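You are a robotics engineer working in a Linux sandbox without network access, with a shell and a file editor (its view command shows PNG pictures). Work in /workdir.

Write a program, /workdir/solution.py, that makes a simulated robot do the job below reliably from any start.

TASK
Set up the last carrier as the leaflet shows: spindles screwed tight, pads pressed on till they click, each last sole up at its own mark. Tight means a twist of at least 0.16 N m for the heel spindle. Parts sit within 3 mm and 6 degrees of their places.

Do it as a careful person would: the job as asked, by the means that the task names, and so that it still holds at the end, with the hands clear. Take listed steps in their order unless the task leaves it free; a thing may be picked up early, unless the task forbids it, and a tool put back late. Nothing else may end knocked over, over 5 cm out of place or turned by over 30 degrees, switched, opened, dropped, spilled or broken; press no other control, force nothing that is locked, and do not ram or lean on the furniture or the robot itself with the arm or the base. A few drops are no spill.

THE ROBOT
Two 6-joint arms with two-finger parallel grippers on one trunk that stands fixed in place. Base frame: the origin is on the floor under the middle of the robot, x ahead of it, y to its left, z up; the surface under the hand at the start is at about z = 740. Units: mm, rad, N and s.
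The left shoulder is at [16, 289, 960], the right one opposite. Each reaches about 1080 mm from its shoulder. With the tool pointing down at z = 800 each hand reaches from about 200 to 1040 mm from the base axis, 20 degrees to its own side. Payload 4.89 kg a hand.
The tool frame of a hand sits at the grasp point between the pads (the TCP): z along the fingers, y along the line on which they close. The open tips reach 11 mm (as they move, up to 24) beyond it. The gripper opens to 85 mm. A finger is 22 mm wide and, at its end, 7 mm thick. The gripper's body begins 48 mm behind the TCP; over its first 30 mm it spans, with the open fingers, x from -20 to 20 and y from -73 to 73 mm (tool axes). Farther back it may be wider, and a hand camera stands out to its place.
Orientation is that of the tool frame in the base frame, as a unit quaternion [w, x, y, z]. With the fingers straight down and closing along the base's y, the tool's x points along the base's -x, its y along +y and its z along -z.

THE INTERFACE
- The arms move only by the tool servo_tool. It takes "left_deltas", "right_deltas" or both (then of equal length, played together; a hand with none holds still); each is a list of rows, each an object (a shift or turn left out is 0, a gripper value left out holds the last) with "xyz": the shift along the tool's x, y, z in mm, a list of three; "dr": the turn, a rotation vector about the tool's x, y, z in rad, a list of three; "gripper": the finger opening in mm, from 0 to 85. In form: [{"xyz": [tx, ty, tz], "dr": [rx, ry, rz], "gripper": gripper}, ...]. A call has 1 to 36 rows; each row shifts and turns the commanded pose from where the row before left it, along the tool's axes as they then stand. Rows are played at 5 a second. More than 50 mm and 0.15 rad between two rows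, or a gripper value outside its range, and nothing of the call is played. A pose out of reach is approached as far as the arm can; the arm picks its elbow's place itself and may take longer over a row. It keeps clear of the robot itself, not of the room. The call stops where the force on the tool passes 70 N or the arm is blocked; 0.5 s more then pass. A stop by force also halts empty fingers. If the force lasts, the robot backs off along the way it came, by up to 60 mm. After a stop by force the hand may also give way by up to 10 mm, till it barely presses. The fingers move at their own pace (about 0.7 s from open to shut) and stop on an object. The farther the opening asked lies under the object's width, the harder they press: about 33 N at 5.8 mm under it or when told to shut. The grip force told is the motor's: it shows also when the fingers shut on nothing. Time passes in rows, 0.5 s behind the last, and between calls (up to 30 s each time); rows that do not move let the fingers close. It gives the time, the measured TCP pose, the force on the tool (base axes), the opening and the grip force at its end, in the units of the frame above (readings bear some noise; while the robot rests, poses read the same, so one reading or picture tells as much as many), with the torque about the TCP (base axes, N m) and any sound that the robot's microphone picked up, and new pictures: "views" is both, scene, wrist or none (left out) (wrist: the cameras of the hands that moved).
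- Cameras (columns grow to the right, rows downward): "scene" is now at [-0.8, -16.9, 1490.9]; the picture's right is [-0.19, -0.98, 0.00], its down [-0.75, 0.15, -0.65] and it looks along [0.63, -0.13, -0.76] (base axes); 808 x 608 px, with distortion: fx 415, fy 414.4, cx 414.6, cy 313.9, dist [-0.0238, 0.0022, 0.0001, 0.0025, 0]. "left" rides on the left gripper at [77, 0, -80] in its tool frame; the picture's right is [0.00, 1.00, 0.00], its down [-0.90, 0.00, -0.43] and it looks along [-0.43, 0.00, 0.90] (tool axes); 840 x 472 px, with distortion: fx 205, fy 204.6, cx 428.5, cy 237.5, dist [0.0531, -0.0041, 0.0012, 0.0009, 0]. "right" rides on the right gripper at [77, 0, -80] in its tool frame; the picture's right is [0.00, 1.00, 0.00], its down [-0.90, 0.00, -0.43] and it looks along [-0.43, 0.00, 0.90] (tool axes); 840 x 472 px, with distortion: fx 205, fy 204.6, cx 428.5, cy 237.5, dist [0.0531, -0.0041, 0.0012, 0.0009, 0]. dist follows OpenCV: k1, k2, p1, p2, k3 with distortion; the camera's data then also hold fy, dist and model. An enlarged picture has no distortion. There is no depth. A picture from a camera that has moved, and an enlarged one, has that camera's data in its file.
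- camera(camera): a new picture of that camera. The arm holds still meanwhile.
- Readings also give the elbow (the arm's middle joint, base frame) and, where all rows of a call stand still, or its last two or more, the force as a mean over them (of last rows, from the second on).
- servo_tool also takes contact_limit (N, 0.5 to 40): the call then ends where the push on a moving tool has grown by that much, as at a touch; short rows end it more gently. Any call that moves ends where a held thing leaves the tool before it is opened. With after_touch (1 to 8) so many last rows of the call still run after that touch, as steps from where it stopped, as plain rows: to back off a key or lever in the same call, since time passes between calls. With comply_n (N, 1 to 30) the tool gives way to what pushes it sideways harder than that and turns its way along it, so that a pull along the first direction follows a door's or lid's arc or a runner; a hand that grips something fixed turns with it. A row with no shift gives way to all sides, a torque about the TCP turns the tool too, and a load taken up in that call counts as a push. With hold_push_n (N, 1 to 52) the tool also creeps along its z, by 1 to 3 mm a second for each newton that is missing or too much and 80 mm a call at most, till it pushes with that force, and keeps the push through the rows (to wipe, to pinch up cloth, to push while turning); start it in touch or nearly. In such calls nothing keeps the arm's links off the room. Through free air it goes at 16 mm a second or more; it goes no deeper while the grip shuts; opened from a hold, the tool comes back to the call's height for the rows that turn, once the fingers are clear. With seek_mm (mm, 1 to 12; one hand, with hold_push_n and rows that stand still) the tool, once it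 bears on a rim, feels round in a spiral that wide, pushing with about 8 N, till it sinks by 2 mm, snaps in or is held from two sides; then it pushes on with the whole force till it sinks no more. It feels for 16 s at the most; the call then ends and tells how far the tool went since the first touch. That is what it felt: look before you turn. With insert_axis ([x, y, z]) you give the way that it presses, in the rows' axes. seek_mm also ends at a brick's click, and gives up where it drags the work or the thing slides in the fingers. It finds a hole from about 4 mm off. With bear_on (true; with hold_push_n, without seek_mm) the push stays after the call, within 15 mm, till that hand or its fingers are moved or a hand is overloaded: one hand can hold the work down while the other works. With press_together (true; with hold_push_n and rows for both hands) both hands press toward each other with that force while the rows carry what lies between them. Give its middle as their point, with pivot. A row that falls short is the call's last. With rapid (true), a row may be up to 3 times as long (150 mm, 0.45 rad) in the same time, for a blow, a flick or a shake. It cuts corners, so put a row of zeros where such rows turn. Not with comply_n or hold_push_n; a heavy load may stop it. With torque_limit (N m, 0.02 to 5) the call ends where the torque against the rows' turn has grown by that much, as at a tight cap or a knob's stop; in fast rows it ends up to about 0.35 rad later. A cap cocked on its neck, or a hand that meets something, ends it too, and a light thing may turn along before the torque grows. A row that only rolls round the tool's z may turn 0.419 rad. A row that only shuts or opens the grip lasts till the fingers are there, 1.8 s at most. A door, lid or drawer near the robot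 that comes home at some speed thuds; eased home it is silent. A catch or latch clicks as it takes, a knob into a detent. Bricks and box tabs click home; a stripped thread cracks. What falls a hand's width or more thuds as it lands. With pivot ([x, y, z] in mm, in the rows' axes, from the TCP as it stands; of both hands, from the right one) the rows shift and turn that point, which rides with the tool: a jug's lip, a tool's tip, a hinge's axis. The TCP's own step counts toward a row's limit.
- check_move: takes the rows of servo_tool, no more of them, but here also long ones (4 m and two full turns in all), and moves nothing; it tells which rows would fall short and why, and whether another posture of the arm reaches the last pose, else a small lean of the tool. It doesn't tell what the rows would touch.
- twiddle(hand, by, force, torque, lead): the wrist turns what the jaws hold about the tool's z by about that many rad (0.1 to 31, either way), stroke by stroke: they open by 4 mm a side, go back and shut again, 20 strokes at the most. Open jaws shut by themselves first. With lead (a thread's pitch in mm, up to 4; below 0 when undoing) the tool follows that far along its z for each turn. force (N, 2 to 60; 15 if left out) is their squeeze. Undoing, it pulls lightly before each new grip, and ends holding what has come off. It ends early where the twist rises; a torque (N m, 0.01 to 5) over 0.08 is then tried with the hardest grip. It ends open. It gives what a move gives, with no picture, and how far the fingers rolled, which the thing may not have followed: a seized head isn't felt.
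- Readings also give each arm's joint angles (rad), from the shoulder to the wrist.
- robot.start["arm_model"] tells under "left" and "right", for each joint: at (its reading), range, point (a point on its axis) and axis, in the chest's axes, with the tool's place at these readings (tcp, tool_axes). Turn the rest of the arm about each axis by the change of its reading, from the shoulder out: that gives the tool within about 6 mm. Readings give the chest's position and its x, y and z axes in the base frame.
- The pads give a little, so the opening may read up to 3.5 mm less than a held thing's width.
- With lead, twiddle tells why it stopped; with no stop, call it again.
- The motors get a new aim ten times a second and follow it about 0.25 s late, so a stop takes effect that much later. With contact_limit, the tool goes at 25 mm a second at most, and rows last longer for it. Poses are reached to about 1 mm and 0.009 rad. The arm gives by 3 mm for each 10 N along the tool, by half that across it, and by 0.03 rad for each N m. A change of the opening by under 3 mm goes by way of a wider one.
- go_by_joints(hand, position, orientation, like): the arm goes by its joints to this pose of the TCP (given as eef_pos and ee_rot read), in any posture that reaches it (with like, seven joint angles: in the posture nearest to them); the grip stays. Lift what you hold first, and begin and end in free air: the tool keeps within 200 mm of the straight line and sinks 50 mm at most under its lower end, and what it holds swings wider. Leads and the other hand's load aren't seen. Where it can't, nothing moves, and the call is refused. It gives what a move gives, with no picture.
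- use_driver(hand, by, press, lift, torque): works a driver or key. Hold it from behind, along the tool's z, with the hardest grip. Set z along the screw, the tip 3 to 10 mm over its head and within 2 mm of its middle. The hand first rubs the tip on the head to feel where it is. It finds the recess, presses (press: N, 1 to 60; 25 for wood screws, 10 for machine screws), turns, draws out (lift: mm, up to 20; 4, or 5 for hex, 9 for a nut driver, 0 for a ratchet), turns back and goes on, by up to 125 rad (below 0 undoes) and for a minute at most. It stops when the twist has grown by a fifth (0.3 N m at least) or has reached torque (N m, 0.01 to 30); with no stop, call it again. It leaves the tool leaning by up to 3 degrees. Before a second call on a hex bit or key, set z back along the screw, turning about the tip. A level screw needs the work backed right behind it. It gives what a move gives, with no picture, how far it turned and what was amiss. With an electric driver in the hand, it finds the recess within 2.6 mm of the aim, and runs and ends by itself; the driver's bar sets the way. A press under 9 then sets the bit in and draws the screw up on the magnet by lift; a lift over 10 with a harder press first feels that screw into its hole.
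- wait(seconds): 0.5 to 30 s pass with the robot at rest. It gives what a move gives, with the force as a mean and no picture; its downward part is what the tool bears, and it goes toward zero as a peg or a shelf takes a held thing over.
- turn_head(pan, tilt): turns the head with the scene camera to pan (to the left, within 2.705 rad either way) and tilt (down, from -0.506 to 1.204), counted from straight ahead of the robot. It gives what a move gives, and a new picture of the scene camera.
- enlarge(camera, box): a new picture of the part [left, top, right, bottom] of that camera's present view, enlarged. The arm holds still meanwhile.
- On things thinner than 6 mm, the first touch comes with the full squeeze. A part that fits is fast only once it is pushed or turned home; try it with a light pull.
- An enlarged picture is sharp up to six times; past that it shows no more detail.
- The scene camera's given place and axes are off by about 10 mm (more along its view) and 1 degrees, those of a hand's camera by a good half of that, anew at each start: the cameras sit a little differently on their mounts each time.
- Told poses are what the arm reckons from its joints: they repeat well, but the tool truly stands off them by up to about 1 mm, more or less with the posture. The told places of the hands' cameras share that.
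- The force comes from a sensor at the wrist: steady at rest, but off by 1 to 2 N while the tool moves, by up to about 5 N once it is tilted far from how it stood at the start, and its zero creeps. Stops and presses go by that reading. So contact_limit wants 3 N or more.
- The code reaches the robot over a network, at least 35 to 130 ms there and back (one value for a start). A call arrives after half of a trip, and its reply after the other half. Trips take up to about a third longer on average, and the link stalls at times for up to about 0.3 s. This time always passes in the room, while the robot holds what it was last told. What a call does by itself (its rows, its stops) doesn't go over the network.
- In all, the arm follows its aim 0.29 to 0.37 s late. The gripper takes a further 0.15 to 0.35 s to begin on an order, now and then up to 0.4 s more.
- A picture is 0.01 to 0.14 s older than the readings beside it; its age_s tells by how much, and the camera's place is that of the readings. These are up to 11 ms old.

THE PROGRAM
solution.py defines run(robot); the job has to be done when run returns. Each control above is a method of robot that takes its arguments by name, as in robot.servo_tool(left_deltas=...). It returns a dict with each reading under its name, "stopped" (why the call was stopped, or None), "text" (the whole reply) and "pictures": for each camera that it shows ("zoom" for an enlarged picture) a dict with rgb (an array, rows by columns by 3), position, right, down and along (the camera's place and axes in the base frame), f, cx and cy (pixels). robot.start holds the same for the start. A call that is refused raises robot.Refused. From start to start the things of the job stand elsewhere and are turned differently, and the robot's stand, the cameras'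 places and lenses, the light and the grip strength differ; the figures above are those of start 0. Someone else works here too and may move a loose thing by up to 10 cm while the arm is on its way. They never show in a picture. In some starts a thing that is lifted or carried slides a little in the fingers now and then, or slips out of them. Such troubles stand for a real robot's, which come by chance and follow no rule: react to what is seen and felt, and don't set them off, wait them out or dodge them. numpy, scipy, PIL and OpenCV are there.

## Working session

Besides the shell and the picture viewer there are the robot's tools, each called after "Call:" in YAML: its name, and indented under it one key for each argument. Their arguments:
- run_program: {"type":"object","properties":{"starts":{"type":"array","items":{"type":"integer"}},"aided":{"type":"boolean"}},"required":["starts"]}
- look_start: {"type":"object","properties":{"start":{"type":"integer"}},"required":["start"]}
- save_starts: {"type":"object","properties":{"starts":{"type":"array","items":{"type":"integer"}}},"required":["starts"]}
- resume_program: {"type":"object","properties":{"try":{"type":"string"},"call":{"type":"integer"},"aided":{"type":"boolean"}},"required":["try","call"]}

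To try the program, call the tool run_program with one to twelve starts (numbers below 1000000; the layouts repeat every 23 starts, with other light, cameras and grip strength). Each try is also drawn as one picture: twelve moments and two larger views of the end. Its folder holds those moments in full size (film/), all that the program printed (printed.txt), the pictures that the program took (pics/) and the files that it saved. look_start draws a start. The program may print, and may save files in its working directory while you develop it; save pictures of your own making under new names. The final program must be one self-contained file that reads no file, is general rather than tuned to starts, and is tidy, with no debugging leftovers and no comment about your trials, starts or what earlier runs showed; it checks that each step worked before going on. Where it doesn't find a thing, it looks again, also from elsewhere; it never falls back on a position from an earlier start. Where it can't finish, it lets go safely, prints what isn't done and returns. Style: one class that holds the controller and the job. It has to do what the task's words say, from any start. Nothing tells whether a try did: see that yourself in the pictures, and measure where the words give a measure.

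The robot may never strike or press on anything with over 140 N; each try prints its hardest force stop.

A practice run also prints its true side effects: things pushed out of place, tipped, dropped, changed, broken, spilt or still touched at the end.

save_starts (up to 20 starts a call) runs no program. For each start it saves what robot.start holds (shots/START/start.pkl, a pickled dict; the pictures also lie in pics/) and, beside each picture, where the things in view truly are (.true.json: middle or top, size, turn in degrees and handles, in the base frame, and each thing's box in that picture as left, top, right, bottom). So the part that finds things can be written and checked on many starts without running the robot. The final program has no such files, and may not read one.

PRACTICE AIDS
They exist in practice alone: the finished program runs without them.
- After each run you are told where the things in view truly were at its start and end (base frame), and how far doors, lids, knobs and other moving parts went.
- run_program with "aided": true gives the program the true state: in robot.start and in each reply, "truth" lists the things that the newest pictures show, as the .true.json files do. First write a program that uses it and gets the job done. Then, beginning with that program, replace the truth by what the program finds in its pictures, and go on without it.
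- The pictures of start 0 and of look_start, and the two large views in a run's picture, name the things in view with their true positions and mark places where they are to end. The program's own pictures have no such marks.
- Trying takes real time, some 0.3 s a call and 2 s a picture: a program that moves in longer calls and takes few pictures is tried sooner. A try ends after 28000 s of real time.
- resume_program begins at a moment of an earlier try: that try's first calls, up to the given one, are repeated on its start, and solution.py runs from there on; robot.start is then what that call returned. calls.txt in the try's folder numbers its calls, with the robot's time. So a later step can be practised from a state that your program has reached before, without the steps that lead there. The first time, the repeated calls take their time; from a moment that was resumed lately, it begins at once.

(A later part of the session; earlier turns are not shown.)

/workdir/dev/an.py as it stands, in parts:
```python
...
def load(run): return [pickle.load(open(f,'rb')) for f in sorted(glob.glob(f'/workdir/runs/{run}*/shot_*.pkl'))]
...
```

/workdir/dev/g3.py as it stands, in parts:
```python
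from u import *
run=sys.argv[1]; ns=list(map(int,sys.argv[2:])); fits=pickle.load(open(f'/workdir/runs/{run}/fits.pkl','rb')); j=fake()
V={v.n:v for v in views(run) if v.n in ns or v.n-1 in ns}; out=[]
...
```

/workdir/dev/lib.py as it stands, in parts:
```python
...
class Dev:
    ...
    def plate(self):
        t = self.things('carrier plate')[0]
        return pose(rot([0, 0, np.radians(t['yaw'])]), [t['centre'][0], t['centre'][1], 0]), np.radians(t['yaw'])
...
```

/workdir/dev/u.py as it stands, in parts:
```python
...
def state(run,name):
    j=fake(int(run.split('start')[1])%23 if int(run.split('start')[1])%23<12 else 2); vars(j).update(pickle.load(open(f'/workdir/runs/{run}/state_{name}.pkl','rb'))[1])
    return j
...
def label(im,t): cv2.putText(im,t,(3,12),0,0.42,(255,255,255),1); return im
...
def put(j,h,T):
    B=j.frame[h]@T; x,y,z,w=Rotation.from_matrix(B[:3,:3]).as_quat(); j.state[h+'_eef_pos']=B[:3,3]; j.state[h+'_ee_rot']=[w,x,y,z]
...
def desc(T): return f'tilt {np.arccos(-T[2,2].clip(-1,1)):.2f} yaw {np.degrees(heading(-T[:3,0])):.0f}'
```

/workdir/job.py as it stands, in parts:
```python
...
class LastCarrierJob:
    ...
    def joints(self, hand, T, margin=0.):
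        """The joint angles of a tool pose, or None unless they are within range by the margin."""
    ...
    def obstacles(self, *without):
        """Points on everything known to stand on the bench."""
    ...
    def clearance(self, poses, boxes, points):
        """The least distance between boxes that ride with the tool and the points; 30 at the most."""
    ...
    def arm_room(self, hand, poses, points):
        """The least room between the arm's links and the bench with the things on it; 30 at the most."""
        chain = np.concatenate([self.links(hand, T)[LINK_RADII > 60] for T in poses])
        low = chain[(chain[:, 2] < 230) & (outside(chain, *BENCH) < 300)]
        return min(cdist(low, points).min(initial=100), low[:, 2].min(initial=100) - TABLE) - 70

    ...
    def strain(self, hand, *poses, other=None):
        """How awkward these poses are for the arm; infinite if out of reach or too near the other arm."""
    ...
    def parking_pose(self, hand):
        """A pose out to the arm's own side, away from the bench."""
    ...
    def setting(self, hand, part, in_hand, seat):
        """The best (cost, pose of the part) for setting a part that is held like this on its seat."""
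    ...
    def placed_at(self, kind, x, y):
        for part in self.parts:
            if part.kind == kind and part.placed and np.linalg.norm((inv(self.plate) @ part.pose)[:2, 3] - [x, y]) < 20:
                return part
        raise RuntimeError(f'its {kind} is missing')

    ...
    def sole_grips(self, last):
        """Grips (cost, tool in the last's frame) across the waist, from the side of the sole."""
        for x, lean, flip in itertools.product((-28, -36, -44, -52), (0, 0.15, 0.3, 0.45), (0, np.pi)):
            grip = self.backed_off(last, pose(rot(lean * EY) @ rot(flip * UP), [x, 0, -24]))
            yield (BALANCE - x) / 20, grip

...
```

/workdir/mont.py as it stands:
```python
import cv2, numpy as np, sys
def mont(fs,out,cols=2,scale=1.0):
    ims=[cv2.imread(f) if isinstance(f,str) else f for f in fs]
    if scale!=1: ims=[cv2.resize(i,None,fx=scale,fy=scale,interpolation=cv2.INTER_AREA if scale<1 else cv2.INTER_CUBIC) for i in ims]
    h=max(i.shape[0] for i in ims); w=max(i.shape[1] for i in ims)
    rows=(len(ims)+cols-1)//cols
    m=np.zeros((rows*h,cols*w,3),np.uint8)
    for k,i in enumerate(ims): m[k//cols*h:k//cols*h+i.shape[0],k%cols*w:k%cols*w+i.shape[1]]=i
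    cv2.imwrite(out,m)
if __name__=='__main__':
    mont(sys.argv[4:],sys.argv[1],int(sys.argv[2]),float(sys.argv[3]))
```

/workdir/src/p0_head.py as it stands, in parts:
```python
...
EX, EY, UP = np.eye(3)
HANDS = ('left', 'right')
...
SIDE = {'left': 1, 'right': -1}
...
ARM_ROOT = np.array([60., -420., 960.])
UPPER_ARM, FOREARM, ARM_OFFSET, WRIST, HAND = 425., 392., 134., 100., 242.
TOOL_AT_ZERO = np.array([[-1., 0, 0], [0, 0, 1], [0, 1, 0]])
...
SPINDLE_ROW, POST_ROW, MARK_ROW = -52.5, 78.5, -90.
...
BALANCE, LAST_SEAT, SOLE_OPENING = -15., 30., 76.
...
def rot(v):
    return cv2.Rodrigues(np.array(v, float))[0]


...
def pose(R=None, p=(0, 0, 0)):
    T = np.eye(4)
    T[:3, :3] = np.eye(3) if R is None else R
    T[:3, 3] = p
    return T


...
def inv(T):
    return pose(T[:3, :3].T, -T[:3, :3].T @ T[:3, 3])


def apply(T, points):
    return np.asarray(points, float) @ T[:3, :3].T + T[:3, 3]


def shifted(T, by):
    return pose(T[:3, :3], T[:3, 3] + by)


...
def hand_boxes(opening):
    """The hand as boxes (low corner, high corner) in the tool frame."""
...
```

```bash
cd /workdir; ./lg 024_start33 655 720 | cut -c1-200; ls runs/024_start33/state* runs/024_start26/state*
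```

```text
655 look left inspect/view_of
 fit relocate spindle 0.73 [-156.03 -52.66 0] moved [-0.45 -0.1 0] [0 0 0]
657 travel/move l 22 [-248.6 -758.1 358.8] F [0.9 0.1 -0.1] w 85.1 0.1
659 travel/move r 16 [305.1 13.8 119.8] F [-0.2 -0.4 -0.8] w 84.9 0.1
660 look right approach/view_of
 fit settle last 0.95 [331.2 9.65 19.35] moved [0.91 -0.14 -0.25] [0 0 0]
661 approach/move r 6 [307.0 13.7 73.2] F [0.1 -0.4 -0.4] w 84.9 0.1
662 pick/feel r 10 {7} [306.1 13.7 25.2] F [0.1 -0.3 -0.2] w 84.9 0.2
663 pick/move r 3 [306.9 12.6 25.1] F [0.3 0.2 -0.2] w 84.9 0.1
664 take/fingers r 2 [307.0 13.5 26.8] F [0.4 0.6 1.6] w 58.0 38.6
665 rise/move r 9 [306.0 12.8 75.1] F [0.3 -0.2 -6.1] w 58.0 38.7
667 travel/move r 15 [321.5 -26.3 235.5] F [2.8 4.6 -4.4] w 58.0 38.6
669 travel/move l 28 [362.3 -96.5 318.3] F [1 0.8 -0.2] w 76.4 0.0
670 look right pass_last/measure_last
671 look left pass_last/measure_last
 sight measure_last last 0.76 in tool [21.84 -16.18 4.31] moved [1.66 -1.42 1.52] [-0.06 0.03 0.02]
 sight glimpse last 0.65 in tool [21.85 -16.22 4.28] moved [0.01 -0.04 -0.03] [0 0 0]
672 pass_last/move l 5 [361.5 -86.9 278.4] F [0.8 0.6 0] w 76.4 0.1
673 pass_last/feel l 8 {6} [357.5 -84.5 238.8] F [1.1 0.4 -0.2] w 76.4 0.1
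674 pass_last/fingers l 2 [357.5 -84.3 238.8] F [1.2 0.9 0.9] w 59.1 39.0
675 pass_last/fingers r 2 [321.6 -25.9 235.3] F [3 4.4 -1.3] w 69.9 0.0
676 pass_last/move r 9 [389.8 33.4 235.3] F [3.6 4.6 0.2] w 69.9 0.0
677 pass_last/fingers r 2 [389.7 33.4 235.2] F [3.4 4.7 0.2] w 85.1 0.1
678 look left pass_last/measure_last
679 look right pass_last/measure_last
 sight measure_last last 0.71 in tool [-41.38 -0.25 40.03] moved [7.17 0.37 8.75] [-0.01 0.23 0.01]
 sight measure_last last 0.71 in tool [-41.39 -0.23 40.03] moved [7.16 0.4 8.75] [-0.01 0.23 0.01]
 sight glimpse last 0.53 in tool [-41.68 -0.21 39.97] moved [-0.3 0.02 -0.06] [0 0 0]
680 rise/move l 3 [358.0 -84.1 258.6] F [0.8 0.4 -5.1] w 59.1 38.5
682 travel/move r 17 [779.5 171.2 358.7] F [0.4 -0.3 -0.2] w 85.1 0.0
TROUBLE Traceback (most recent call last):
683 free_hands/fingers l 2 [358.0 -84 258.5] F [1 0.7 -5] w 59.1 38.3
TROUBLE Traceback (most recent call last):
684 free_hands/fingers l 2 [358.0 -84 258.5] F [1.1 0.6 -5] w 59.1 38.9
TROUBLE Traceback (most recent call last):
685 free_hands/fingers l 2 [358.0 -84 258.5] F [1.1 0.6 -5.1] w 59.1 38.5
687 travel/move l 11 [307.9 -88.9 109.1] F [0.7 -0.1 -4.8] w 59.1 38.5
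688 lay_down/move l 4 [309.5 -89.4 93.0] F [0.6 0.2 -5.1] w 59.1 39.4
689 lay_down/feel l 16 {5} [309.3 -89.2 58.9] F [0.8 -0.3 -2.2] w 59.1 38.7 TOUCH15 
690 let_go/fingers l 2 [309.6 -89.2 59.0] F [1.6 -0.1 -0.8] w 85.1 0.2
691 rise/move l 4 [309.2 -89.0 119.1] F [0.7 0 -0.2] w 85.1 0.1
693 travel/move l 30 [0.5 -72.9 330.6] F [0.8 0.4 0] w 85.1 0.1
694 look left follow_plate/view_from_above
 fit follow_plate plate 0.60 [-0.21 -1.1 0] moved [-0.21 -1.1 0] [0 0 0]
SEARCH last [330 -40 37]
696 travel/move l 21 [-249.9 -758.7 357.0] F [0.9 0.3 -0.4] w 85.1 0.0
698 travel/move r 12 [420.7 0.9 249.5] F [-0.7 -0.8 -0.6] w 85.1 0.1
699 look right <genexpr>/view_from_above
701 travel/move r 14 [429.7 45.5 258.8] F [0 -0.7 -0.7] w 85.1 0.1
702 look right borne_out/view_from_above
702 BORNE last False [365.2 -62.18 18.52] [364.7 -58.81 18.57] [-0.89 0.4 -0.23] 0.30
704 travel/move r 3 [429.0 45.0 259.9] F [0.2 -0.5 -0.2] w 85.1 0.1
705 look right borne_out/view_from_above
705 BORNE last False [365.22 -62.21 18.52] [364.68 -58.91 18.57] [-0.89 0.4 -0.23] 0.30
707 travel/move r 6 [297.2 -56.4 259.2] F [-0.4 -0.8 -0.3] w 85.1 0.0
708 look right borne_out/view_from_above
708 BORNE last False [336.77 -155.53 18.4] [336.31 -155.47 18.23] [-0.97 0.14 -0.21] 0.20
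710 travel/move r 3 [296.4 -54.5 259.1] F [0.1 -0.5 -0.5] w 85.1 0.0
711 look right borne_out/view_from_above
711 BORNE last False [336.3 -155.18 18.4] [335.78 -155.34 18.24] [-0.96 0.15 -0.21] 0.20
713 travel/move r 18 [262.5 -103.0 249.3] F [0.3 -0.2 -0.3] w 85.1 0.2
714 look right <genexpr>/view_from_above
716 travel/move r 17 [778.6 172.4 360.6] F [0.5 -0.5 -0.3] w 85.1 0.1
718 travel/move l 18 [-346.0 -162.3 270.5] F [0.3 0.8 -0.2] w 85.1 0.1
719 look left bench_views/view_from_above
runs/024_start26/state_0.pkl
runs/024_start26/state_1.pkl
runs/024_start26/state_10.pkl
runs/024_start26/state_11.pkl
runs/024_start26/state_12.pkl
runs/024_start26/state_13.pkl
runs/024_start26/state_14.pkl
runs/024_start26/state_15.pkl
runs/024_start26/state_2.pkl
runs/024_start26/state_3.pkl
runs/024_start26/state_4.pkl
runs/024_start26/state_5.pkl
runs/024_start26/state_6.pkl
runs/024_start26/state_7.pkl
runs/024_start26/state_8.pkl
runs/024_start26/state_9.pkl
runs/024_start33/state_0.pkl
runs/024_start33/state_1.pkl
runs/024_start33/state_10.pkl
runs/024_start33/state_11.pkl
runs/024_start33/state_12.pkl
runs/024_start33/state_13.pkl
runs/024_start33/state_14.pkl
runs/024_start33/state_15.pkl
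runs/024_start33/state_2.pkl
runs/024_start33/state_3.pkl
runs/024_start33/state_4.pkl
runs/024_start33/state_5.pkl
runs/024_start33/state_6.pkl
runs/024_start33/state_7.pkl
runs/024_start33/state_8.pkl
runs/024_start33/state_9.pkl
```

```bash
cd /workdir; ./lg 024_start26 700 790 | cut -c1-200
```

```text
700 travel/move l 28 [362.5 -96.2 319.0] F [-0.3 0 -0.2] w 75.9 0.0
701 look right pass_last/measure_last
702 look left pass_last/measure_last
 sight measure_last last 0.74 in tool [21.44 -15.51 6.07] moved [0.91 -0.55 3.1] [-0.02 0.04 0.02]
 sight glimpse last 0.68 in tool [21.04 -15.7 5.97] moved [-0.4 -0.19 -0.1] [0 0 0]
703 pass_last/move l 5 [357.7 -89.4 278.9] F [-0.6 0.1 0] w 75.9 0.1
704 pass_last/feel l 8 {6} [354.7 -85.1 239.6] F [-0.8 -0.5 0] w 75.9 0.1
705 pass_last/fingers l 2 [354.4 -85.2 239.8] F [-0.5 -0.3 0.7] w 60.1 29.1
706 pass_last/fingers r 2 [321.3 -25.8 235.1] F [-3.3 -2.7 0.2] w 70.8 0.1
707 pass_last/move r 8 [388.8 32.6 235.3] F [-3.3 -3.1 2.3] w 70.8 0.1
708 pass_last/fingers r 2 [388.7 32.6 235.3] F [-3.1 -2.8 2] w 85.1 0.0
709 look left pass_last/measure_last
710 look right pass_last/measure_last
 sight measure_last last 0.81 in tool [-46.72 -0.34 32.84] moved [0.62 0.22 0.97] [-0.01 -0.01 0.01]
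 sight glimpse last 0.81 in tool [-46.28 -0.13 31.87] moved [0.44 0.21 -0.97] [0 0 0]
711 rise/move l 3 [354.7 -85.3 259.6] F [-0.4 -0.4 -5.4] w 59.6 28.3
713 travel/move r 17 [778.9 177.1 359.4] F [0.6 -1.6 -0.5] w 85.1 0.1
715 travel/move l 17 [-155.8 -36.3 167.4] F [-0.5 0.3 -5.9] w 59.6 28.9
716 look left set_last/line_up
 sight glimpse last 0.81 in tool [-45.77 -0.46 31.08] moved [0.95 -0.12 -1.76] [0 0 0]
717 line_up/move l 3 [-156.0 -33.2 168.4] F [0 -0.5 -5.2] w 59.6 28.5
718 line_up/feel l 3 {6} [-154.9 -33.7 154.2] F [-0.4 -0.1 -5.1] w 59.6 29.0
719 thread_on/move l 3 [-156.1 -32.4 151.1] F [-0.1 0.1 -5.4] w 59.6 29.0
720 thread_on/force l 3 [-156.1 -32.5 151.0] F [0.3 -0.1 -5.2] w 59.6 28.8
721 thread_on/feel l 17 {3.5} [-155.7 -32.2 143.7] F [0.5 0.1 -5.6] w 59.6 28.5 TOUCH12 
722 thread_on/force l 3 [-155.8 -31.9 144.1] F [-0.1 0.1 -5.4] w 59.6 29.2
723 thread_on/move l 3 [-156.1 -32.0 143.9] F [0.9 0.7 -3.6] w 59.6 28.9
724 thread_on/feel l 10 {3.8} [-155.8 -32.0 142.7] F [0.6 0.4 -5.3] w 59.6 29.1 TOUCH5 
725 thread_on/force l 3 [-156 -32.3 143.3] F [1.3 1 -5.1] w 59.6 29.1
726 thread_on/move l 3 [-155.6 -31.5 142.9] F [1.5 0.8 -3.4] w 59.6 28.6
727 thread_on/feel l 9 {4.0} [-155.4 -30.1 142.1] F [0.8 2 -5] w 59.6 28.4 TOUCH6 
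728 thread_on/force l 3 [-155.6 -30.4 142.4] F [0.7 2 -4.6] w 59.6 28.6
729 thread_on/move l 3 [-155.9 -29.9 142.3] F [0 2.5 -3.8] w 59.6 28.5
730 thread_on/feel l 8 {4.2} [-155.1 -28.6 140.6] F [-0.1 2.4 -4.7] w 59.6 28.6 TOUCH5 
731 thread_on/force l 3 [-155.0 -28.7 140.7] F [-0.1 2.4 -4.5] w 59.6 28.9
732 thread_on/move l 3 [-155.2 -29.1 140.7] F [0.4 2.6 -3.5] w 59.6 28.5
733 thread_on/feel l 7 {4.5} [-155.1 -28.0 140.0] F [0.9 2.6 -3.7] w 59.6 28.8 TOUCH7 
734 thread_on/force l 3 [-154.9 -27.7 140.0] F [1.1 3.4 -2.8] w 59.6 28.6
735 thread_on/move l 3 [-155.0 -27.8 140.0] F [1.3 3.5 -2.5] w 59.6 29.1
736 thread_on/feel l 6 {4.8} [-155.0 -27.7 139.8] F [1 3.3 -2.6] w 59.6 28.6 TOUCH6 
737 thread_on/force l 3 [-155.1 -27.6 139.8] F [1 3.5 -2.4] w 59.6 29.0
738 thread_on/move l 3 [-155.0 -27.4 139.7] F [1.2 4 -1.9] w 59.6 28.5
TROUBLE Traceback (most recent call last):
739 free_hands/fingers l 2 [-155.0 -27.4 139.7] F [1.1 4.1 -1.8] w 59.6 28.8
740 take_stock/free_hands l 16 {15} [-154.7 -30.9 174.4] F [0.1 -0.2 -5.5] w 59.6 28.8 left hand out of reach, approached as far as the arm can: row 8 (row 8: joint 3 at its end (1 is at the shoulder)
742 travel/move l 4 [-155.8 -34.2 166.7] F [0 -0.2 -5.4] w 59.6 28.7
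743 look left set_last/line_up
 sight glimpse last 0.51 in tool [-46.61 -0.24 30.05] moved [0.11 0.1 -2.79] [0 0 0]
745 travel/move l 17 [356.4 -84.4 242.5] F [-0.1 -0.2 -5.4] w 59.6 29.3
747 travel/move r 17 [389.0 33.8 236.4] F [-4 -2.8 2.6] w 85.1 0.0
748 look left check_last/measure_last
749 look right check_last/measure_last
 sight measure_last last 0.77 in tool [-43.46 -0.37 36.83] moved [3.38 -0.03 3.97] [0 0.13 0]
 sight glimpse last 0.69 in tool [-42.36 -0.31 35.64] moved [1.09 0.05 -1.2] [0 0 0]
751 travel/move r 17 [778.3 177.8 358.4] F [0.6 -1.1 -0.5] w 85.1 0.0
TROUBLE Traceback (most recent call last):
752 free_hands/fingers l 2 [356.4 -84.4 242.5] F [-0.1 -0.4 -5.2] w 59.6 28.7
TROUBLE Traceback (most recent call last):
753 free_hands/fingers l 2 [356.4 -84.4 242.5] F [-0.1 -0.3 -5.2] w 59.6 29.3
755 travel/move l 11 [311.0 -88.5 110.5] F [-0.1 0.2 -5.1] w 59.6 28.5
756 lay_down/move l 4 [311.0 -88.4 95.5] F [-0.2 0.6 -5.1] w 59.6 28.7
757 lay_down/feel l 16 {5} [311.2 -88.2 59.6] F [0.2 0.2 -5.3] w 59.6 28.9 TOUCH15 
758 let_go/fingers l 2 [311.3 -87.6 60.2] F [0.7 -0.1 -1.3] w 85.1 0.4
759 rise/move l 4 [311.4 -88.0 120.3] F [0 0.1 -0.2] w 85.1 0.0
761 travel/move l 30 [0.0 -72.8 331.0] F [0.1 -0.1 -0.3] w 85.1 0.0
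762 look left follow_plate/view_from_above
 fit follow_plate plate 0.59 [-0.57 -0.64 0] moved [-0.57 -0.64 0] [0 0 0]
SEARCH last [330 -40 37]
764 travel/move l 21 [-246.8 -758.9 357.7] F [0.4 -0.9 -0.7] w 85.1 0.0
766 travel/move r 12 [421.4 1.7 249.2] F [-0.2 -1.2 -0.7] w 85.1 0.0
767 look right <genexpr>/view_from_above
769 travel/move r 14 [300.9 -173.2 258.1] F [0 -1.5 -1] w 85.1 0.0
770 look right borne_out/view_from_above
770 BORNE last False [352.23 -64.9 18.46] [351.98 -62.81 18.4] [-0.93 0.3 -0.22] 0.28
772 travel/move r 3 [300.9 -173.0 259.1] F [0.4 -1.1 -0.8] w 85.1 0.1
773 look right borne_out/view_from_above
773 BORNE last False [352.3 -64.64 18.46] [351.99 -62.76 18.4] [-0.93 0.3 -0.22] 0.30
775 travel/move r 6 [261.5 -101.6 249.8] F [0 -1.2 -0.5] w 85.1 0.1
776 look right <genexpr>/view_from_above
778 travel/move r 17 [779.4 174.9 360.6] F [0.5 -1.4 -0.4] w 85.1 0.0
780 travel/move l 18 [-345.9 -161.3 267.9] F [0 1.3 -0.2] w 85.1 0.2
781 look left bench_views/view_from_above
783 travel/move l 4 [-330.4 -240.6 288.2] F [0.1 -0.3 -0.7] w 85.1 0.2
784 look left bench_views/view_from_above
786 travel/move l 8 [-111.1 -175.2 306.2] F [0.2 -0.5 -0.4] w 85.1 0.1
787 look left bench_views/view_from_above
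789 travel/move l 26 [111.8 -105.2 306.1] F [-0.2 0 -0.3] w 85.1 0.1
790 look left bench_views/view_from_above
```

```bash
cd /workdir; cat build.sh; cat > dev/h1.py <<'EOF'
from u import *
run=sys.argv[1]
j=state(run,'15'); 
for h in HANDS: put(j,h,j.parking_pose(h))
last=[p for p in j.parts if p.kind=='last' and p.column==-156][0]
print(last.colour,last.foot,last.pose[:3,3],last.placed)
spindle=j.placed_at('spindle',last.column,SPINDLE_ROW)
R = j.plate[:3, :3] @ np.array([EY, EX, -UP]).T
seat = spindle.pose@ inv(pose(spindle.pose[:3, :3])) @ pose(R, LAST_SEAT * UP - R @ last.thimble)
def slack(hand,T):
    mirror = np.diag([1., -SIDE[hand], 1, 1]); T = mirror @ j.frame[hand] @ T @ mirror
    x, y, z = T[:3, 3] - HAND * T[:3, 2] - ARM_ROOT
    radius = max(np.hypot(x, y), ARM_OFFSET); swing = np.arctan2(y, x) - np.arcsin(ARM_OFFSET / radius)
    R = rot(-swing * UP) @ T[:3, :3] @ TOOL_AT_ZERO.T; pitch = np.arctan2(-R[0, 1], -R[2, 1])
    out, rise = np.sqrt(radius ** 2 - ARM_OFFSET ** 2) - WRIST * np.cos(pitch), z + WRIST * np.sin(pitch)
    return 817-np.hypot(out,rise)
for hand in HANDS:
  for c,sole in j.sole_grips(last):
    T=seat@sole
    print(hand,f'{c:.2f}',sole[:3,3],desc(T),f'{j.setting(hand,last,inv(sole),seat)[0]:.2f}','slack',round(slack(hand,T)),round(slack(hand,shifted(T,62*UP))), j.joints(hand,T,-9))
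fits=pickle.load(open(f'/workdir/runs/{run}/fits.pkl','rb'))
EOF
cd dev; python3 h1.py 024_start33
```

```text
#!/bin/bash
cd /workdir; cat src/p*.py > job.py
if [ -n "$1" ]; then cat job.py dev/wrap.py "$@" > solution.py; else cp job.py solution.py; fi
python3 -m py_compile solution.py && wc -l solution.py
yellow L [-280.25    5.45   18.75] False
left 0.65 [-28.   0. -24.] tilt 0.00 yaw -90 inf slack -34 -47 [0.26 1.4  0.   1.4  1.57 2.62]
left 0.65 [-28.   0. -24.] tilt 0.00 yaw 90 inf slack -34 -47 [ 0.26  1.4   0.    1.4   1.57 -0.53]
left 0.65 [-28.   0. -24.] tilt 0.15 yaw -90 inf slack 1 -11 [0.24 1.37 0.09 1.58 1.49 2.6 ]
left 0.65 [-28.   0. -24.] tilt 0.15 yaw 90 inf slack 1 -11 [ 0.24  1.37  0.09  1.58  1.49 -0.54]
left 0.65 [-28.   0. -24.] tilt 0.30 yaw -90 inf slack 34 23 [0.22 1.15 0.58 1.99 1.41 2.59]
left 0.65 [-28.   0. -24.] tilt 0.30 yaw 90 inf slack 34 23 [ 0.22  1.15  0.58  1.99  1.41 -0.55]
left 0.65 [-28.   0. -24.] tilt 0.45 yaw -90 inf slack 64 55 [0.2  1.08 0.8  2.26 1.33 2.6 ]
left 0.65 [-28.   0. -24.] tilt 0.45 yaw 90 inf slack 64 55 [ 0.2   1.08  0.8   2.26  1.33 -0.54]
left 1.05 [-36.   0. -24.] tilt 0.00 yaw -90 inf slack -27 -40 [0.26 1.4  0.   1.4  1.57 2.61]
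left 1.05 [-36.   0. -24.] tilt 0.00 yaw 90 inf slack -27 -40 [ 0.26  1.4   0.    1.4   1.57 -0.53]
left 1.05 [-36.   0. -24.] tilt 0.15 yaw -90 inf slack 8 -4 [0.23 1.27 0.28 1.68 1.49 2.6 ]
left 1.05 [-36.   0. -24.] tilt 0.15 yaw 90 inf slack 8 -4 [ 0.23  1.27  0.28  1.68  1.49 -0.55]
left 1.05 [-36.   0. -24.] tilt 0.30 yaw -90 inf slack 41 30 [0.21 1.12 0.64 2.02 1.41 2.59]
left 1.05 [-36.   0. -24.] tilt 0.30 yaw 90 inf slack 41 30 [ 0.21  1.12  0.64  2.02  1.41 -0.55]
left 1.05 [-36.   0. -24.] tilt 0.45 yaw -90 inf slack 71 62 [0.19 1.05 0.84 2.28 1.32 2.6 ]
left 1.05 [-36.   0. -24.] tilt 0.45 yaw 90 inf slack 71 62 [ 0.19  1.05  0.84  2.28  1.32 -0.55]
left 1.45 [-44.   0. -24.] tilt 0.00 yaw -90 inf slack -20 -33 [0.25 1.39 0.   1.39 1.57 2.61]
left 1.45 [-44.   0. -24.] tilt 0.00 yaw 90 inf slack -20 -33 [ 0.25  1.39  0.    1.39  1.57 -0.53]
left 1.45 [-44.   0. -24.] tilt 0.15 yaw -90 inf slack 15 3 [0.23 1.22 0.39 1.74 1.49 2.59]
left 1.45 [-44.   0. -24.] tilt 0.15 yaw 90 inf slack 15 3 [ 0.23  1.22  0.39  1.74  1.49 -0.55]
left 1.45 [-44.   0. -24.] tilt 0.30 yaw -90 inf slack 49 37 [0.21 1.09 0.69 2.04 1.41 2.59]
left 1.45 [-44.   0. -24.] tilt 0.30 yaw 90 inf slack 49 37 [ 0.21  1.09  0.69  2.04  1.41 -0.56]
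left 1.45 [-44.   0. -24.] tilt 0.45 yaw -90 inf slack 79 69 [0.19 1.03 0.89 2.3  1.32 2.59]
left 1.45 [-44.   0. -24.] tilt 0.45 yaw 90 inf slack 79 69 [ 0.19  1.03  0.89  2.3   1.32 -0.55]
left 1.85 [-52.   0. -24.] tilt 0.00 yaw -90 inf slack -12 -25 [0.25 1.39 0.   1.39 1.57 2.6 ]
left 1.85 [-52.   0. -24.] tilt 0.00 yaw 90 inf slack -12 -25 [ 0.25  1.39  0.    1.39  1.57 -0.54]
left 1.85 [-52.   0. -24.] tilt 0.15 yaw -90 0.64 slack 23 10 [0.23 1.18 0.47 1.78 1.49 2.59]
left 1.85 [-52.   0. -24.] tilt 0.15 yaw 90 0.61 slack 23 10 [ 0.23  1.18  0.47  1.78  1.49 -0.56]
left 1.85 [-52.   0. -24.] tilt 0.30 yaw -90 inf slack 56 44 [0.2  1.07 0.74 2.07 1.41 2.58]
left 1.85 [-52.   0. -24.] tilt 0.30 yaw 90 inf slack 56 44 [ 0.2   1.07  0.74  2.07  1.41 -0.56]
left 1.85 [-52.   0. -24.] tilt 0.45 yaw -90 inf slack 86 76 [0.18 1.01 0.93 2.32 1.32 2.58]
left 1.85 [-52.   0. -24.] tilt 0.45 yaw 90 inf slack 86 76 [ 0.18  1.01  0.93  2.32  1.32 -0.56]
right 0.65 [-28.   0. -24.] tilt 0.00 yaw -90 inf slack -78 -90 [ 0.36  1.41  0.    1.41  1.57 -2.  ]
right 0.65 [-28.   0. -24.] tilt 0.00 yaw 90 inf slack -78 -90 [0.36 1.41 0.   1.41 1.57 1.14]
right 0.65 [-28.   0. -24.] tilt 0.15 yaw -90 inf slack -67 -79 [ 0.39  1.42  0.    1.47  1.71 -1.97]
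right 0.65 [-28.   0. -24.] tilt 0.15 yaw 90 inf slack -67 -79 [0.39 1.42 0.   1.47 1.71 1.17]
right 0.65 [-28.   0. -24.] tilt 0.30 yaw -90 inf slack -57 -68 [ 0.43  1.43  0.    1.54  1.85 -1.95]
right 0.65 [-28.   0. -24.] tilt 0.30 yaw 90 inf slack -57 -68 [0.43 1.43 0.   1.54 1.85 1.19]
right 0.65 [-28.   0. -24.] tilt 0.45 yaw -90 inf slack -49 -58 [ 0.46  1.45  0.    1.6   2.   -1.93]
right 0.65 [-28.   0. -24.] tilt 0.45 yaw 90 inf slack -49 -58 [0.46 1.45 0.   1.6  2.   1.21]
right 1.05 [-36.   0. -24.] tilt 0.00 yaw -90 inf slack -76 -88 [ 0.37  1.41  0.    1.41  1.57 -1.99]
right 1.05 [-36.   0. -24.] tilt 0.00 yaw 90 inf slack -76 -88 [0.37 1.41 0.   1.41 1.57 1.15]
right 1.05 [-36.   0. -24.] tilt 0.15 yaw -90 inf slack -65 -77 [ 0.4   1.42  0.    1.47  1.71 -1.96]
right 1.05 [-36.   0. -24.] tilt 0.15 yaw 90 inf slack -65 -77 [0.4  1.42 0.   1.47 1.71 1.18]
right 1.05 [-36.   0. -24.] tilt 0.30 yaw -90 inf slack -56 -66 [ 0.43  1.43  0.    1.54  1.85 -1.94]
right 1.05 [-36.   0. -24.] tilt 0.30 yaw 90 inf slack -56 -66 [0.43 1.43 0.   1.54 1.85 1.2 ]
right 1.05 [-36.   0. -24.] tilt 0.45 yaw -90 inf slack -47 -57 [ 0.47  1.45  0.    1.6   2.   -1.92]
right 1.05 [-36.   0. -24.] tilt 0.45 yaw 90 inf slack -47 -57 [0.47 1.45 0.   1.6  2.   1.22]
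right 1.45 [-44.   0. -24.] tilt 0.00 yaw -90 inf slack -74 -86 [ 0.37  1.41  0.    1.41  1.57 -1.99]
right 1.45 [-44.   0. -24.] tilt 0.00 yaw 90 inf slack -74 -86 [0.37 1.41 0.   1.41 1.57 1.16]
right 1.45 [-44.   0. -24.] tilt 0.15 yaw -90 inf slack -63 -75 [ 0.41  1.41  0.    1.47  1.71 -1.96]
right 1.45 [-44.   0. -24.] tilt 0.15 yaw 90 inf slack -63 -75 [0.41 1.41 0.   1.47 1.71 1.19]
right 1.45 [-44.   0. -24.] tilt 0.30 yaw -90 inf slack -54 -65 [ 0.44  1.43  0.    1.53  1.85 -1.93]
right 1.45 [-44.   0. -24.] tilt 0.30 yaw 90 inf slack -54 -65 [0.44 1.43 0.   1.53 1.85 1.21]
right 1.45 [-44.   0. -24.] tilt 0.45 yaw -90 inf slack -46 -56 [ 0.48  1.45  0.    1.6   2.   -1.92]
right 1.45 [-44.   0. -24.] tilt 0.45 yaw 90 inf slack -46 -56 [0.48 1.45 0.   1.6  2.   1.23]
right 1.85 [-52.   0. -24.] tilt 0.00 yaw -90 inf slack -72 -84 [ 0.38  1.41  0.    1.41  1.57 -1.98]
right 1.85 [-52.   0. -24.] tilt 0.00 yaw 90 inf slack -72 -84 [0.38 1.41 0.   1.41 1.57 1.16]
right 1.85 [-52.   0. -24.] tilt 0.15 yaw -90 inf slack -61 -73 [ 0.42  1.41  0.    1.47  1.71 -1.95]
right 1.85 [-52.   0. -24.] tilt 0.15 yaw 90 inf slack -61 -73 [0.42 1.41 0.   1.47 1.71 1.19]
right 1.85 [-52.   0. -24.] tilt 0.30 yaw -90 inf slack -52 -63 [ 0.45  1.43  0.    1.53  1.85 -1.92]
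right 1.85 [-52.   0. -24.] tilt 0.30 yaw 90 inf slack -52 -63 [0.45 1.43 0.   1.53 1.85 1.22]
right 1.85 [-52.   0. -24.] tilt 0.45 yaw -90 inf slack -44 -54 [ 0.48  1.45  0.    1.59  2.   -1.91]
right 1.85 [-52.   0. -24.] tilt 0.45 yaw 90 inf slack -44 -54 [0.48 1.45 0.   1.59 2.   1.23]
```

```bash
cd /workdir/dev; cat >> h1.py <<'EOF'
print([(p.colour,p.foot,p.placed,p.column) for p in j.parts if p.kind=='last'])
points=j.obstacles(last)
for c,sole in j.sole_grips(last):
    T=seat@sole; hand='left'
    print(sole[:3,3],desc(T),f'strain {j.strain(hand,T,shifted(T,62*UP)):.2f}', 'clear85', round(j.clearance([shifted(T,r*UP) for r in (0,20,40)],hand_boxes(85),points),1),'clear76', round(j.clearance([shifted(T,r*UP) for r in (0,20,40)],hand_boxes(76),points),1),'arm',round(j.arm_room(hand,[T],points)))
EOF
python3 h1.py 024_start33 | tail -33
```

```text
[('blue', 'L', False, 52.0), ('blue', 'R', True, 156.0), ('yellow', 'R', True, -52.0), ('yellow', 'L', False, -156.0)]
[-28.   0. -24.] tilt 0.00 yaw -90 strain inf clear85 7.5 clear76 5.5 arm 30
[-28.   0. -24.] tilt 0.00 yaw 90 strain inf clear85 7.5 clear76 5.5 arm 30
[-28.   0. -24.] tilt 0.15 yaw -90 strain inf clear85 3.1 clear76 3.9 arm 30
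[-28.   0. -24.] tilt 0.15 yaw 90 strain inf clear85 3.1 clear76 3.9 arm 30
[-28.   0. -24.] tilt 0.30 yaw -90 strain 0.07 clear85 0.2 clear76 3.7 arm 30
[-28.   0. -24.] tilt 0.30 yaw 90 strain 0.04 clear85 0.2 clear76 3.7 arm 30
[-28.   0. -24.] tilt 0.45 yaw -90 strain 0.07 clear85 -0.7 clear76 1.3 arm 30
[-28.   0. -24.] tilt 0.45 yaw 90 strain 0.04 clear85 -0.7 clear76 1.3 arm 30
[-36.   0. -24.] tilt 0.00 yaw -90 strain inf clear85 6.4 clear76 4.8 arm 30
[-36.   0. -24.] tilt 0.00 yaw 90 strain inf clear85 6.4 clear76 4.8 arm 30
[-36.   0. -24.] tilt 0.15 yaw -90 strain inf clear85 4.2 clear76 3.3 arm 30
[-36.   0. -24.] tilt 0.15 yaw 90 strain inf clear85 4.2 clear76 3.3 arm 30
[-36.   0. -24.] tilt 0.30 yaw -90 strain 0.07 clear85 0.9 clear76 2.3 arm 30
[-36.   0. -24.] tilt 0.30 yaw 90 strain 0.04 clear85 0.9 clear76 2.3 arm 30
[-36.   0. -24.] tilt 0.45 yaw -90 strain 0.07 clear85 -0.8 clear76 2.3 arm 30
[-36.   0. -24.] tilt 0.45 yaw 90 strain 0.04 clear85 -0.8 clear76 2.3 arm 30
[-44.   0. -24.] tilt 0.00 yaw -90 strain inf clear85 4.1 clear76 3.8 arm 30
[-44.   0. -24.] tilt 0.00 yaw 90 strain inf clear85 4.1 clear76 3.8 arm 30
[-44.   0. -24.] tilt 0.15 yaw -90 strain 0.37 clear85 1.1 clear76 3.7 arm 30
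[-44.   0. -24.] tilt 0.15 yaw 90 strain 0.34 clear85 1.1 clear76 3.7 arm 30
[-44.   0. -24.] tilt 0.30 yaw -90 strain 0.07 clear85 -0.8 clear76 2.6 arm 30
[-44.   0. -24.] tilt 0.30 yaw 90 strain 0.04 clear85 -0.8 clear76 2.6 arm 30
[-44.   0. -24.] tilt 0.45 yaw -90 strain 0.07 clear85 -1.7 clear76 1.0 arm 30
[-44.   0. -24.] tilt 0.45 yaw 90 strain 0.04 clear85 -1.7 clear76 1.0 arm 30
[-52.   0. -24.] tilt 0.00 yaw -90 strain inf clear85 4.0 clear76 3.7 arm 30
[-52.   0. -24.] tilt 0.00 yaw 90 strain inf clear85 4.0 clear76 3.7 arm 30
[-52.   0. -24.] tilt 0.15 yaw -90 strain 0.22 clear85 2.3 clear76 2.3 arm 30
[-52.   0. -24.] tilt 0.15 yaw 90 strain 0.19 clear85 2.3 clear76 2.3 arm 30
[-52.   0. -24.] tilt 0.30 yaw -90 strain 0.07 clear85 -0.4 clear76 2.3 arm 30
[-52.   0. -24.] tilt 0.30 yaw 90 strain 0.04 clear85 -0.4 clear76 2.3 arm 30
[-52.   0. -24.] tilt 0.45 yaw -90 strain 0.07 clear85 -0.7 clear76 1.8 arm 30
[-52.   0. -24.] tilt 0.45 yaw 90 strain 0.04 clear85 -0.7 clear76 1.8 arm 30
```

```bash
cd /workdir/dev; cat > h2.py <<'EOF'
from u import *
run=sys.argv[1]; ns=list(map(int,sys.argv[2:]))
ims=[]
for n in ns:
    v=pickle.load(open(f'/workdir/runs/{run}/view_{n:04d}.pkl','rb')); im=cv2.imdecode(v['raw'],1)[...,::-1]
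    im=cv2.resize(np.ascontiguousarray(im),(640,int(640*im.shape[0]/im.shape[1])))
    ims.append(label(im,f"{n} {v['who']}"))
    for t in v['truth'] or []:
        if 'last' in t['name'] and 'carrier' not in t['name']: print(n,t['name'],apply(inv(v['frame']),t['centre']),{k:x for k,x in t.items() if k not in('name','centre','box')})
h=max(i.shape[0] for i in ims); ims=[np.pad(i,((0,h-i.shape[0]),(0,0),(0,0))) for i in ims]
if len(ims)%2: ims.append(ims[0]*0)
cv2.imwrite('/tmp/a.png',np.vstack([np.hstack(ims[i:i+2]) for i in range(0,len(ims),2)]))
EOF
python3 h2.py 024_start33 699 702 708 714; cd ..; cat src/p4_survey.py
```

```text
699 left-foot yellow last [365.78 -57.44  17.03] {'size': [223.0, 84.0, 100.0], 'yaw': -68.0, 'tilt': 110, 'foot_top_z': [717.0, 836.0]}
699 right-foot yellow last [-49.07  15.26  80.03] {'size': [223.0, 84.0, 100.0], 'yaw': -45.0, 'tilt': 180, 'foot_top_z': [790.0, 891.0]}
699 left-foot blue last [-409.02    5.77   19.03] {'size': [229.0, 85.0, 100.0], 'yaw': -53.0, 'tilt': 102, 'foot_top_z': [715.0, 844.0]}
699 right-foot blue last [158.83  18.86  80.03] {'size': [229.0, 85.0, 100.0], 'yaw': -45.0, 'tilt': 179, 'foot_top_z': [789.0, 891.0]}
702 left-foot yellow last [365.78 -57.44  17.03] {'size': [223.0, 84.0, 100.0], 'yaw': -68.0, 'tilt': 110, 'foot_top_z': [717.0, 836.0]}
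702 right-foot yellow last [-49.07  15.26  80.03] {'size': [223.0, 84.0, 100.0], 'yaw': -45.0, 'tilt': 180, 'foot_top_z': [790.0, 891.0]}
702 left-foot blue last [-409.02    5.77   19.03] {'size': [229.0, 85.0, 100.0], 'yaw': -53.0, 'tilt': 102, 'foot_top_z': [715.0, 844.0]}
702 right-foot blue last [158.83  18.86  80.03] {'size': [229.0, 85.0, 100.0], 'yaw': -45.0, 'tilt': 179, 'foot_top_z': [789.0, 891.0]}
708 left-foot yellow last [365.78 -57.44  17.03] {'size': [223.0, 84.0, 100.0], 'yaw': -68.0, 'tilt': 110, 'foot_top_z': [717.0, 836.0]}
708 right-foot yellow last [-49.07  15.26  80.03] {'size': [223.0, 84.0, 100.0], 'yaw': -45.0, 'tilt': 180, 'foot_top_z': [790.0, 891.0]}
708 left-foot blue last [-409.02    5.77   19.03] {'size': [229.0, 85.0, 100.0], 'yaw': -53.0, 'tilt': 102, 'foot_top_z': [715.0, 844.0]}
708 right-foot blue last [158.83  18.86  80.03] {'size': [229.0, 85.0, 100.0], 'yaw': -45.0, 'tilt': 179, 'foot_top_z': [789.0, 891.0]}
714 left-foot yellow last [365.78 -57.44  17.03] {'size': [223.0, 84.0, 100.0], 'yaw': -68.0, 'tilt': 110, 'foot_top_z': [717.0, 836.0]}
714 right-foot yellow last [-49.07  15.26  80.03] {'size': [223.0, 84.0, 100.0], 'yaw': -45.0, 'tilt': 180, 'foot_top_z': [790.0, 891.0]}
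714 left-foot blue last [-409.02    5.77   19.03] {'size': [229.0, 85.0, 100.0], 'yaw': -53.0, 'tilt': 102, 'foot_top_z': [715.0, 844.0]}
714 right-foot blue last [158.83  18.86  80.03] {'size': [229.0, 85.0, 100.0], 'yaw': -45.0, 'tilt': 179, 'foot_top_z': [789.0, 891.0]}

    # ---------------------------------------------------------------- finding the parts

    def view_from_above(self, point, distance, span, turn=0., aside=0.):
        """Takes a free hand's camera over the point, or so far aside; turn is that of the picture's long side."""
        points, boxes = self.obstacles(), hand_boxes(85)
        for sight in np.outer([distance, distance + 80, distance + 160], [0, -0.33, 0.94]):
            options = []
            for hand, lean, yaw, side in itertools.product(HANDS, LEANS[::2] + LEANS[3::4], AROUND[::2], {aside, -aside}):
                T = downward([0, 0, 0], yaw, lean)
                T = shifted(T, point + side * level(turn) - apply(T @ self.mount[hand], sight))
                if self.load[hand] is None and self.headroom(T, boxes) > 120:
                    cost = abs(lean) + 0.4 * abs(np.cos(yaw - turn)) + 0.15 * self.parked(hand) + self.strain(hand, T)
                    options.append((cost, hand, T))
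            for cost, hand, T in sorted(options, key=lambda option: option[0]):
                if cost < np.inf and min(self.clearance([T], boxes, points), self.arm_room(hand, [T], points)) > 20:
                    self.park(OTHER[hand])
                    self.travel(hand, T, grip=85)
                    return self.look(hand, point, span)
        raise RuntimeError('no camera gets over that place')

    def bench_views(self):
        """Views that cover the bench, then further ones from other places."""
        for spots, turn in ((((-345, -10), (-330, -130), (-110, -140), (110, -140), (330, -130), (345, -10)), 0),
                            (((-380, 20), (-300, -150), (0, -60), (300, -150), (380, 20)), 0.8),
                            (((-420, -80), (-170, 40), (0, -180), (170, 40), (420, -80)), -0.8),
                            (((-380, 150), (-120, 120), (120, 120), (380, 150)), 0)):
            yield [self.view_from_above(np.array([x, y, 0.]), 390, 660, turn) for x, y in spots]

    def grounded(self, part, view):
        """The part's pose, moved along the line of sight till it rests on the plate, the mat or the table."""
        middle = apply(part.pose, part.middle)
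        ray = middle - view.pose[:3, 3]
        floor = self.floor(middle) if outside(middle, *MAT_EDGES) > 12 else max(self.floor(middle), MAT)
        height = LYING_HEIGHT if part.kind == 'last' else middle[2] - skin(part, part.pose)[:, 2].min()
        return shifted(part.pose, ray / ray[2] * (floor + height - middle[2]))

    def settle(self, part, views, reach=4.):
        """Fits a part that rests on the bench, starting from its present pose."""
        if part.kind == 'last':
            part.pose = self.grounded(part, views[-1])
            return self.fit(part, views, [15, 15, 0.3, 0.01, 0.01, 0.2], 4 * reach)
        if fallen(part):
            part.pose = self.grounded(part, views[-1])
            free = [5, 0.1, 0.1] if len(views) > 1 else [0.05, 0.001, 0.001]
            return self.fit(part, views, [5, 5, *free, 0.15], reach)
        if part.kind != 'pad':
            return self.fit(part, views, [5, 5, 0.05, 0.001, 0.001, 0.1 if part.kind == 'tag' else 0.001], reach)
        part.pose = pose(p=apply(part.pose, part.middle) - part.middle)
        spot, best = apply(self.grounded(part, views[-1]), part.middle), None
        for lean in [np.zeros(3)] + [0.5 * level(angle) for angle in AROUND[::4]]:
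            leaning = lean.any()
            part.pose = pose(rot(lean), spot - 3 * leaning * UP) @ pose(p=-part.middle)
            slack = [5, 5, 0.3, 0.15, 0.15, 0.001] if leaning else [5, 5, 0.05, 0.001, 0.001, 0.001]
            quality = self.fit(part, views, slack, reach) - 0.06 * leaning
            if best is None or quality > best[0]:
                best = quality, part.pose
            if best[0] > 0.9:
                break
        part.pose = best[1]
        if self.shows_hole(part, views[-1]):
            part.pose = part.pose @ pose(rot(np.pi * EX), 2 * part.middle)
            self.fit(part, views, [2, 2, 0.05, 0.001, 0.001, 0.001], 2)
        return best[0]

    @staticmethod
    def shows_hole(pad, view):
        """Whether the upper face of the pad has the hole in it that belongs underneath."""
        rings = lathe([(2.5, pad.profile[-1][1]), (9, pad.profile[-1][1])])
        inner, outer = sample(view.rgb[..., 0], project(view, apply(pad.pose, rings[[0, -1]])))
        return np.percentile(inner, 40) < 0.7 * np.percentile(outer, 30)

    def explained(self, part, view):
        """Whether something known covers the middle of this part in the view."""
        middle = apply(part.pose, part.middle)
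        near = 7.5 * view.f / np.linalg.norm(middle - view.pose[:3, 3])
        known = self.resting(part) + ([] if part.colour else [new_part('slot', self.plate @ pose(p=SLOT))])
        return any(np.linalg.norm(project(view, apply(other.pose, other.edges.at)) - project(view, middle),
                                  axis=1).min() < near for other in known)

    def rests(self, part, anyhow):
        """The ways in which a part stands at the start and, with anyhow, those in which it may have fallen."""
        if part.kind == 'last':
            yield [lying((0, 0), yaw, side) for yaw in AROUND for side in (1, -1)]
            return
        turns = AROUND[:12] - np.pi / 2 if part.kind == 'tag' else [0.]
        yield [pose(rot(yaw * UP), part.stored * UP) for yaw in turns]
        if anyhow:
            yield [pose(rot(yaw * UP) @ rot(np.pi / 2 * EX), (MAT + part.width / 2) * UP) for yaw in AROUND]

    def sightings(self, model, view, anyhow):
        """Likely (quality, part, view) of parts like the model that the view shows and that are not yet known."""
        for rests in self.rests(model, anyhow):
            tried = []
            for T in self.scan(model, view, rests, 8. if model.kind == 'last' else 2.):
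                part, middle = moved(model, T), apply(T, model.middle)
                if middle[1] > LEAFLET[1] and abs(middle[0]) < LEAFLET[0] + 40:
                    continue
                if len(tried) < 12 and all(np.linalg.norm(middle - other) > part.middle[2] + 8 for other in tried):
                    tried.append(middle)
                    if not self.explained(part, view):
                        yield self.settle(part, [view]), part, view

    def borne_out(self, part, view):
        """Whether a close view from another side agrees with the view that the part was sighted in."""
        middle, size = apply(part.pose, part.middle), np.ptp(part.rings, axis=(0, 1)).max()
        self.visited.append(middle)
        along = part.pose[:3, 2] if fallen(part) else middle - view.pose[:3, 3]
        close = self.view_from_above(middle, 210 + size / 2, 2.2 * size + 80, heading(along) + np.pi / 2, 110)
        self.settle(part, [view, close])
        middle = apply(part.pose, part.middle)
        return (self.fit(part, [close], RIGID, 2) > 0.55 and self.has_colour(part, close)
                and middle[2] > self.floor(middle) + 0.15 * part.width)

    def discover(self, views, anyhow=False):
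        """Finds lost parts in the views, the clearest first; tells whether none is left."""
        for kind, colour in (('last', 'yellow'), ('last', 'blue'), ('pad', 'red'), ('tag', 'orange'),
                             ('spindle', 'yellow'), ('post', None)):
            lost = [part for part in self.parts if part.lost and (part.kind, part.colour) == (kind, colour)]
            seen = [sighting for view in views if lost for sighting in self.sightings(lost[0], view, anyhow)]
            most = len(self.visited) + len(lost) + 3
            for quality, part, view in sorted(seen, key=lambda sighting: -sighting[0]):
                if not lost or quality < 0.5 or not self.has_colour(part, view) or self.explained(part, view):
                    continue
                middle = apply(part.pose, part.middle)
                sure = quality > (0.7 if colour else 0.85) and not fallen(part) and self.floor(middle) < 0
                visits = sum(np.linalg.norm(middle - spot) < 10 for spot in self.visited)
                if sure or visits < 2 and len(self.visited) < most and self.borne_out(part, view):
                    vars(lost.pop(0)).update(pose=part.pose, lost=False)
        return not any(part.lost for part in self.parts)

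    def read_feet(self, views):
        """Reads which last is for which foot and which mark names which; tells whether all was legible."""
        lasts = [part for part in self.parts if part.kind == 'last']
        flank = grid((-60, 0), (-15, 48), 0.5)[..., [0, 2, 1]]
        letters = [self.ink(views, apply(last.pose, flank + 18 * np.sign(last.pose[2, 1]) * EY)) for last in lasts]
        marks = []
        for x in COLUMNS:
            label = grid((x - 22, MARK_ROW - 11), (x + 22, MARK_ROW + 11), 2)
            colours = np.concatenate([sample(view.rgb, project(view, label)) for view in views])
            marks.append(Record(colour=max(LAST_SCALE, key=lambda colour: tint(colours, colour).sum()), column=x,
                                ink=self.ink(views, grid((x + 1, MARK_ROW - 12), (x + 23, MARK_ROW + 12), 0.5))))
        if None in letters + [mark.ink for mark in marks]:
            return False
        for last, letter in zip(lasts, letters):
            last.ink = letter
        for colour, things in itertools.product(LAST_SCALE, (lasts, marks)):
            pair = sorted((thing for thing in things if thing.colour == colour), key=lambda thing: thing.ink)
            if len(pair) != 2:
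                return False
            pair[0].foot, pair[1].foot = 'LR'
        for last in lasts:
            vars(last).update(vars(new_part('last', last.pose, last.colour, last.foot)))
            self.settle(last, views, 1.5)
            last.column = next(mark.column for mark in marks if (mark.colour, mark.foot) == (last.colour, last.foot))
        return True

    def survey(self, views):
        """Finds all parts, and notes the racks that they stand in."""
        for fresh in self.bench_views():
            views = views + fresh
            if self.discover(fresh) and self.read_feet(views):
                break
        else:
            raise RuntimeError('not all parts and marks were made out')
        for kind in ('spindle', 'post'):
            feet = [part.pose[:3, 3] * [1, 1, 0] for part in self.parts if part.kind == kind]
            a, b = max(itertools.combinations(feet, 2), key=lambda ends: np.linalg.norm(ends[1] - ends[0]))
            rack = block(np.linalg.norm(b - a) / 2 + 20, 18, MAT, RACK_TOP)
            self.fixtures.append(apply(pose(rot(heading(b - a) * UP), (a + b) / 2), rack))
        self.fixtures += [apply(part.pose, block(28, 12, MAT - HOLDER_TOP, 0))
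                          for part in self.parts if part.kind == 'tag']

    def review(self, view):
        """Takes those loose parts for lost that the view should show and does not."""
        for part in self.resting():
            twin_lost = any(other.lost and (other.kind, other.colour) == ('last', part.colour) for other in self.parts)
            if (not part.placed and not twin_lost and self.in_sight(view, skin(part, part.pose)).mean() > 0.9
                    and not self.explained(part, view) and self.settle(moved(part, part.pose), [view]) < 0.35):
                part.lost = True

    def search(self, part):
        """Looks for a part that is no longer where it was, near that place first."""
        part.lost, part.placed, self.visited = True, False, []
        spot = np.r_[np.clip(part.pose[:2, 3], BENCH[0] + 100, BENCH[1] - 100), 0]
        near = ([self.view_from_above(spot, 330, 600, turn, 90)] for turn in (0, 1.2))
        for views in itertools.chain(near, self.bench_views()):
            self.review(views[0])
            if self.discover(views, anyhow=True):
                return
        if part.lost:
            raise RuntimeError(f'a {part.kind} was not found again')

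    def follow_plate(self):
        """Looks whether the plate still lies where it did, and shifts all that is on it if not."""
        view = self.view_from_above(self.plate[:3, 3], 420, 760)
        plate, slack = new_part('plate', self.plate), [8, 8, 0.01, 0.001, 0.001, 0.05]
        quality = self.fit(plate, [view], slack, 8)
        if quality < 0.5:
            turns = [self.plate @ pose(rot(turn * UP)) for turn in np.linspace(-0.4, 0.4, 17)]
            others = [moved(plate, T) for T in self.scan(plate, view, turns, 6.)[:6]]
            better, other = cheapest((-self.fit(other, [view], slack, 10), other) for other in others)[:2]
            plate = other if -better > max(0.65, quality + 0.25) else moved(plate, self.plate)
        shift, self.plate_checked = plate.pose @ inv(self.plate), True
        if np.linalg.norm(apply(plate.pose, HOLES) - apply(self.plate, HOLES), axis=1).max() > 3:
            self.plate = plate.pose
            for part in self.parts:
                if part.placed:
                    part.pose, part.seat, part.grip = shift @ part.pose, shift @ part.seat, shift @ part.grip
```

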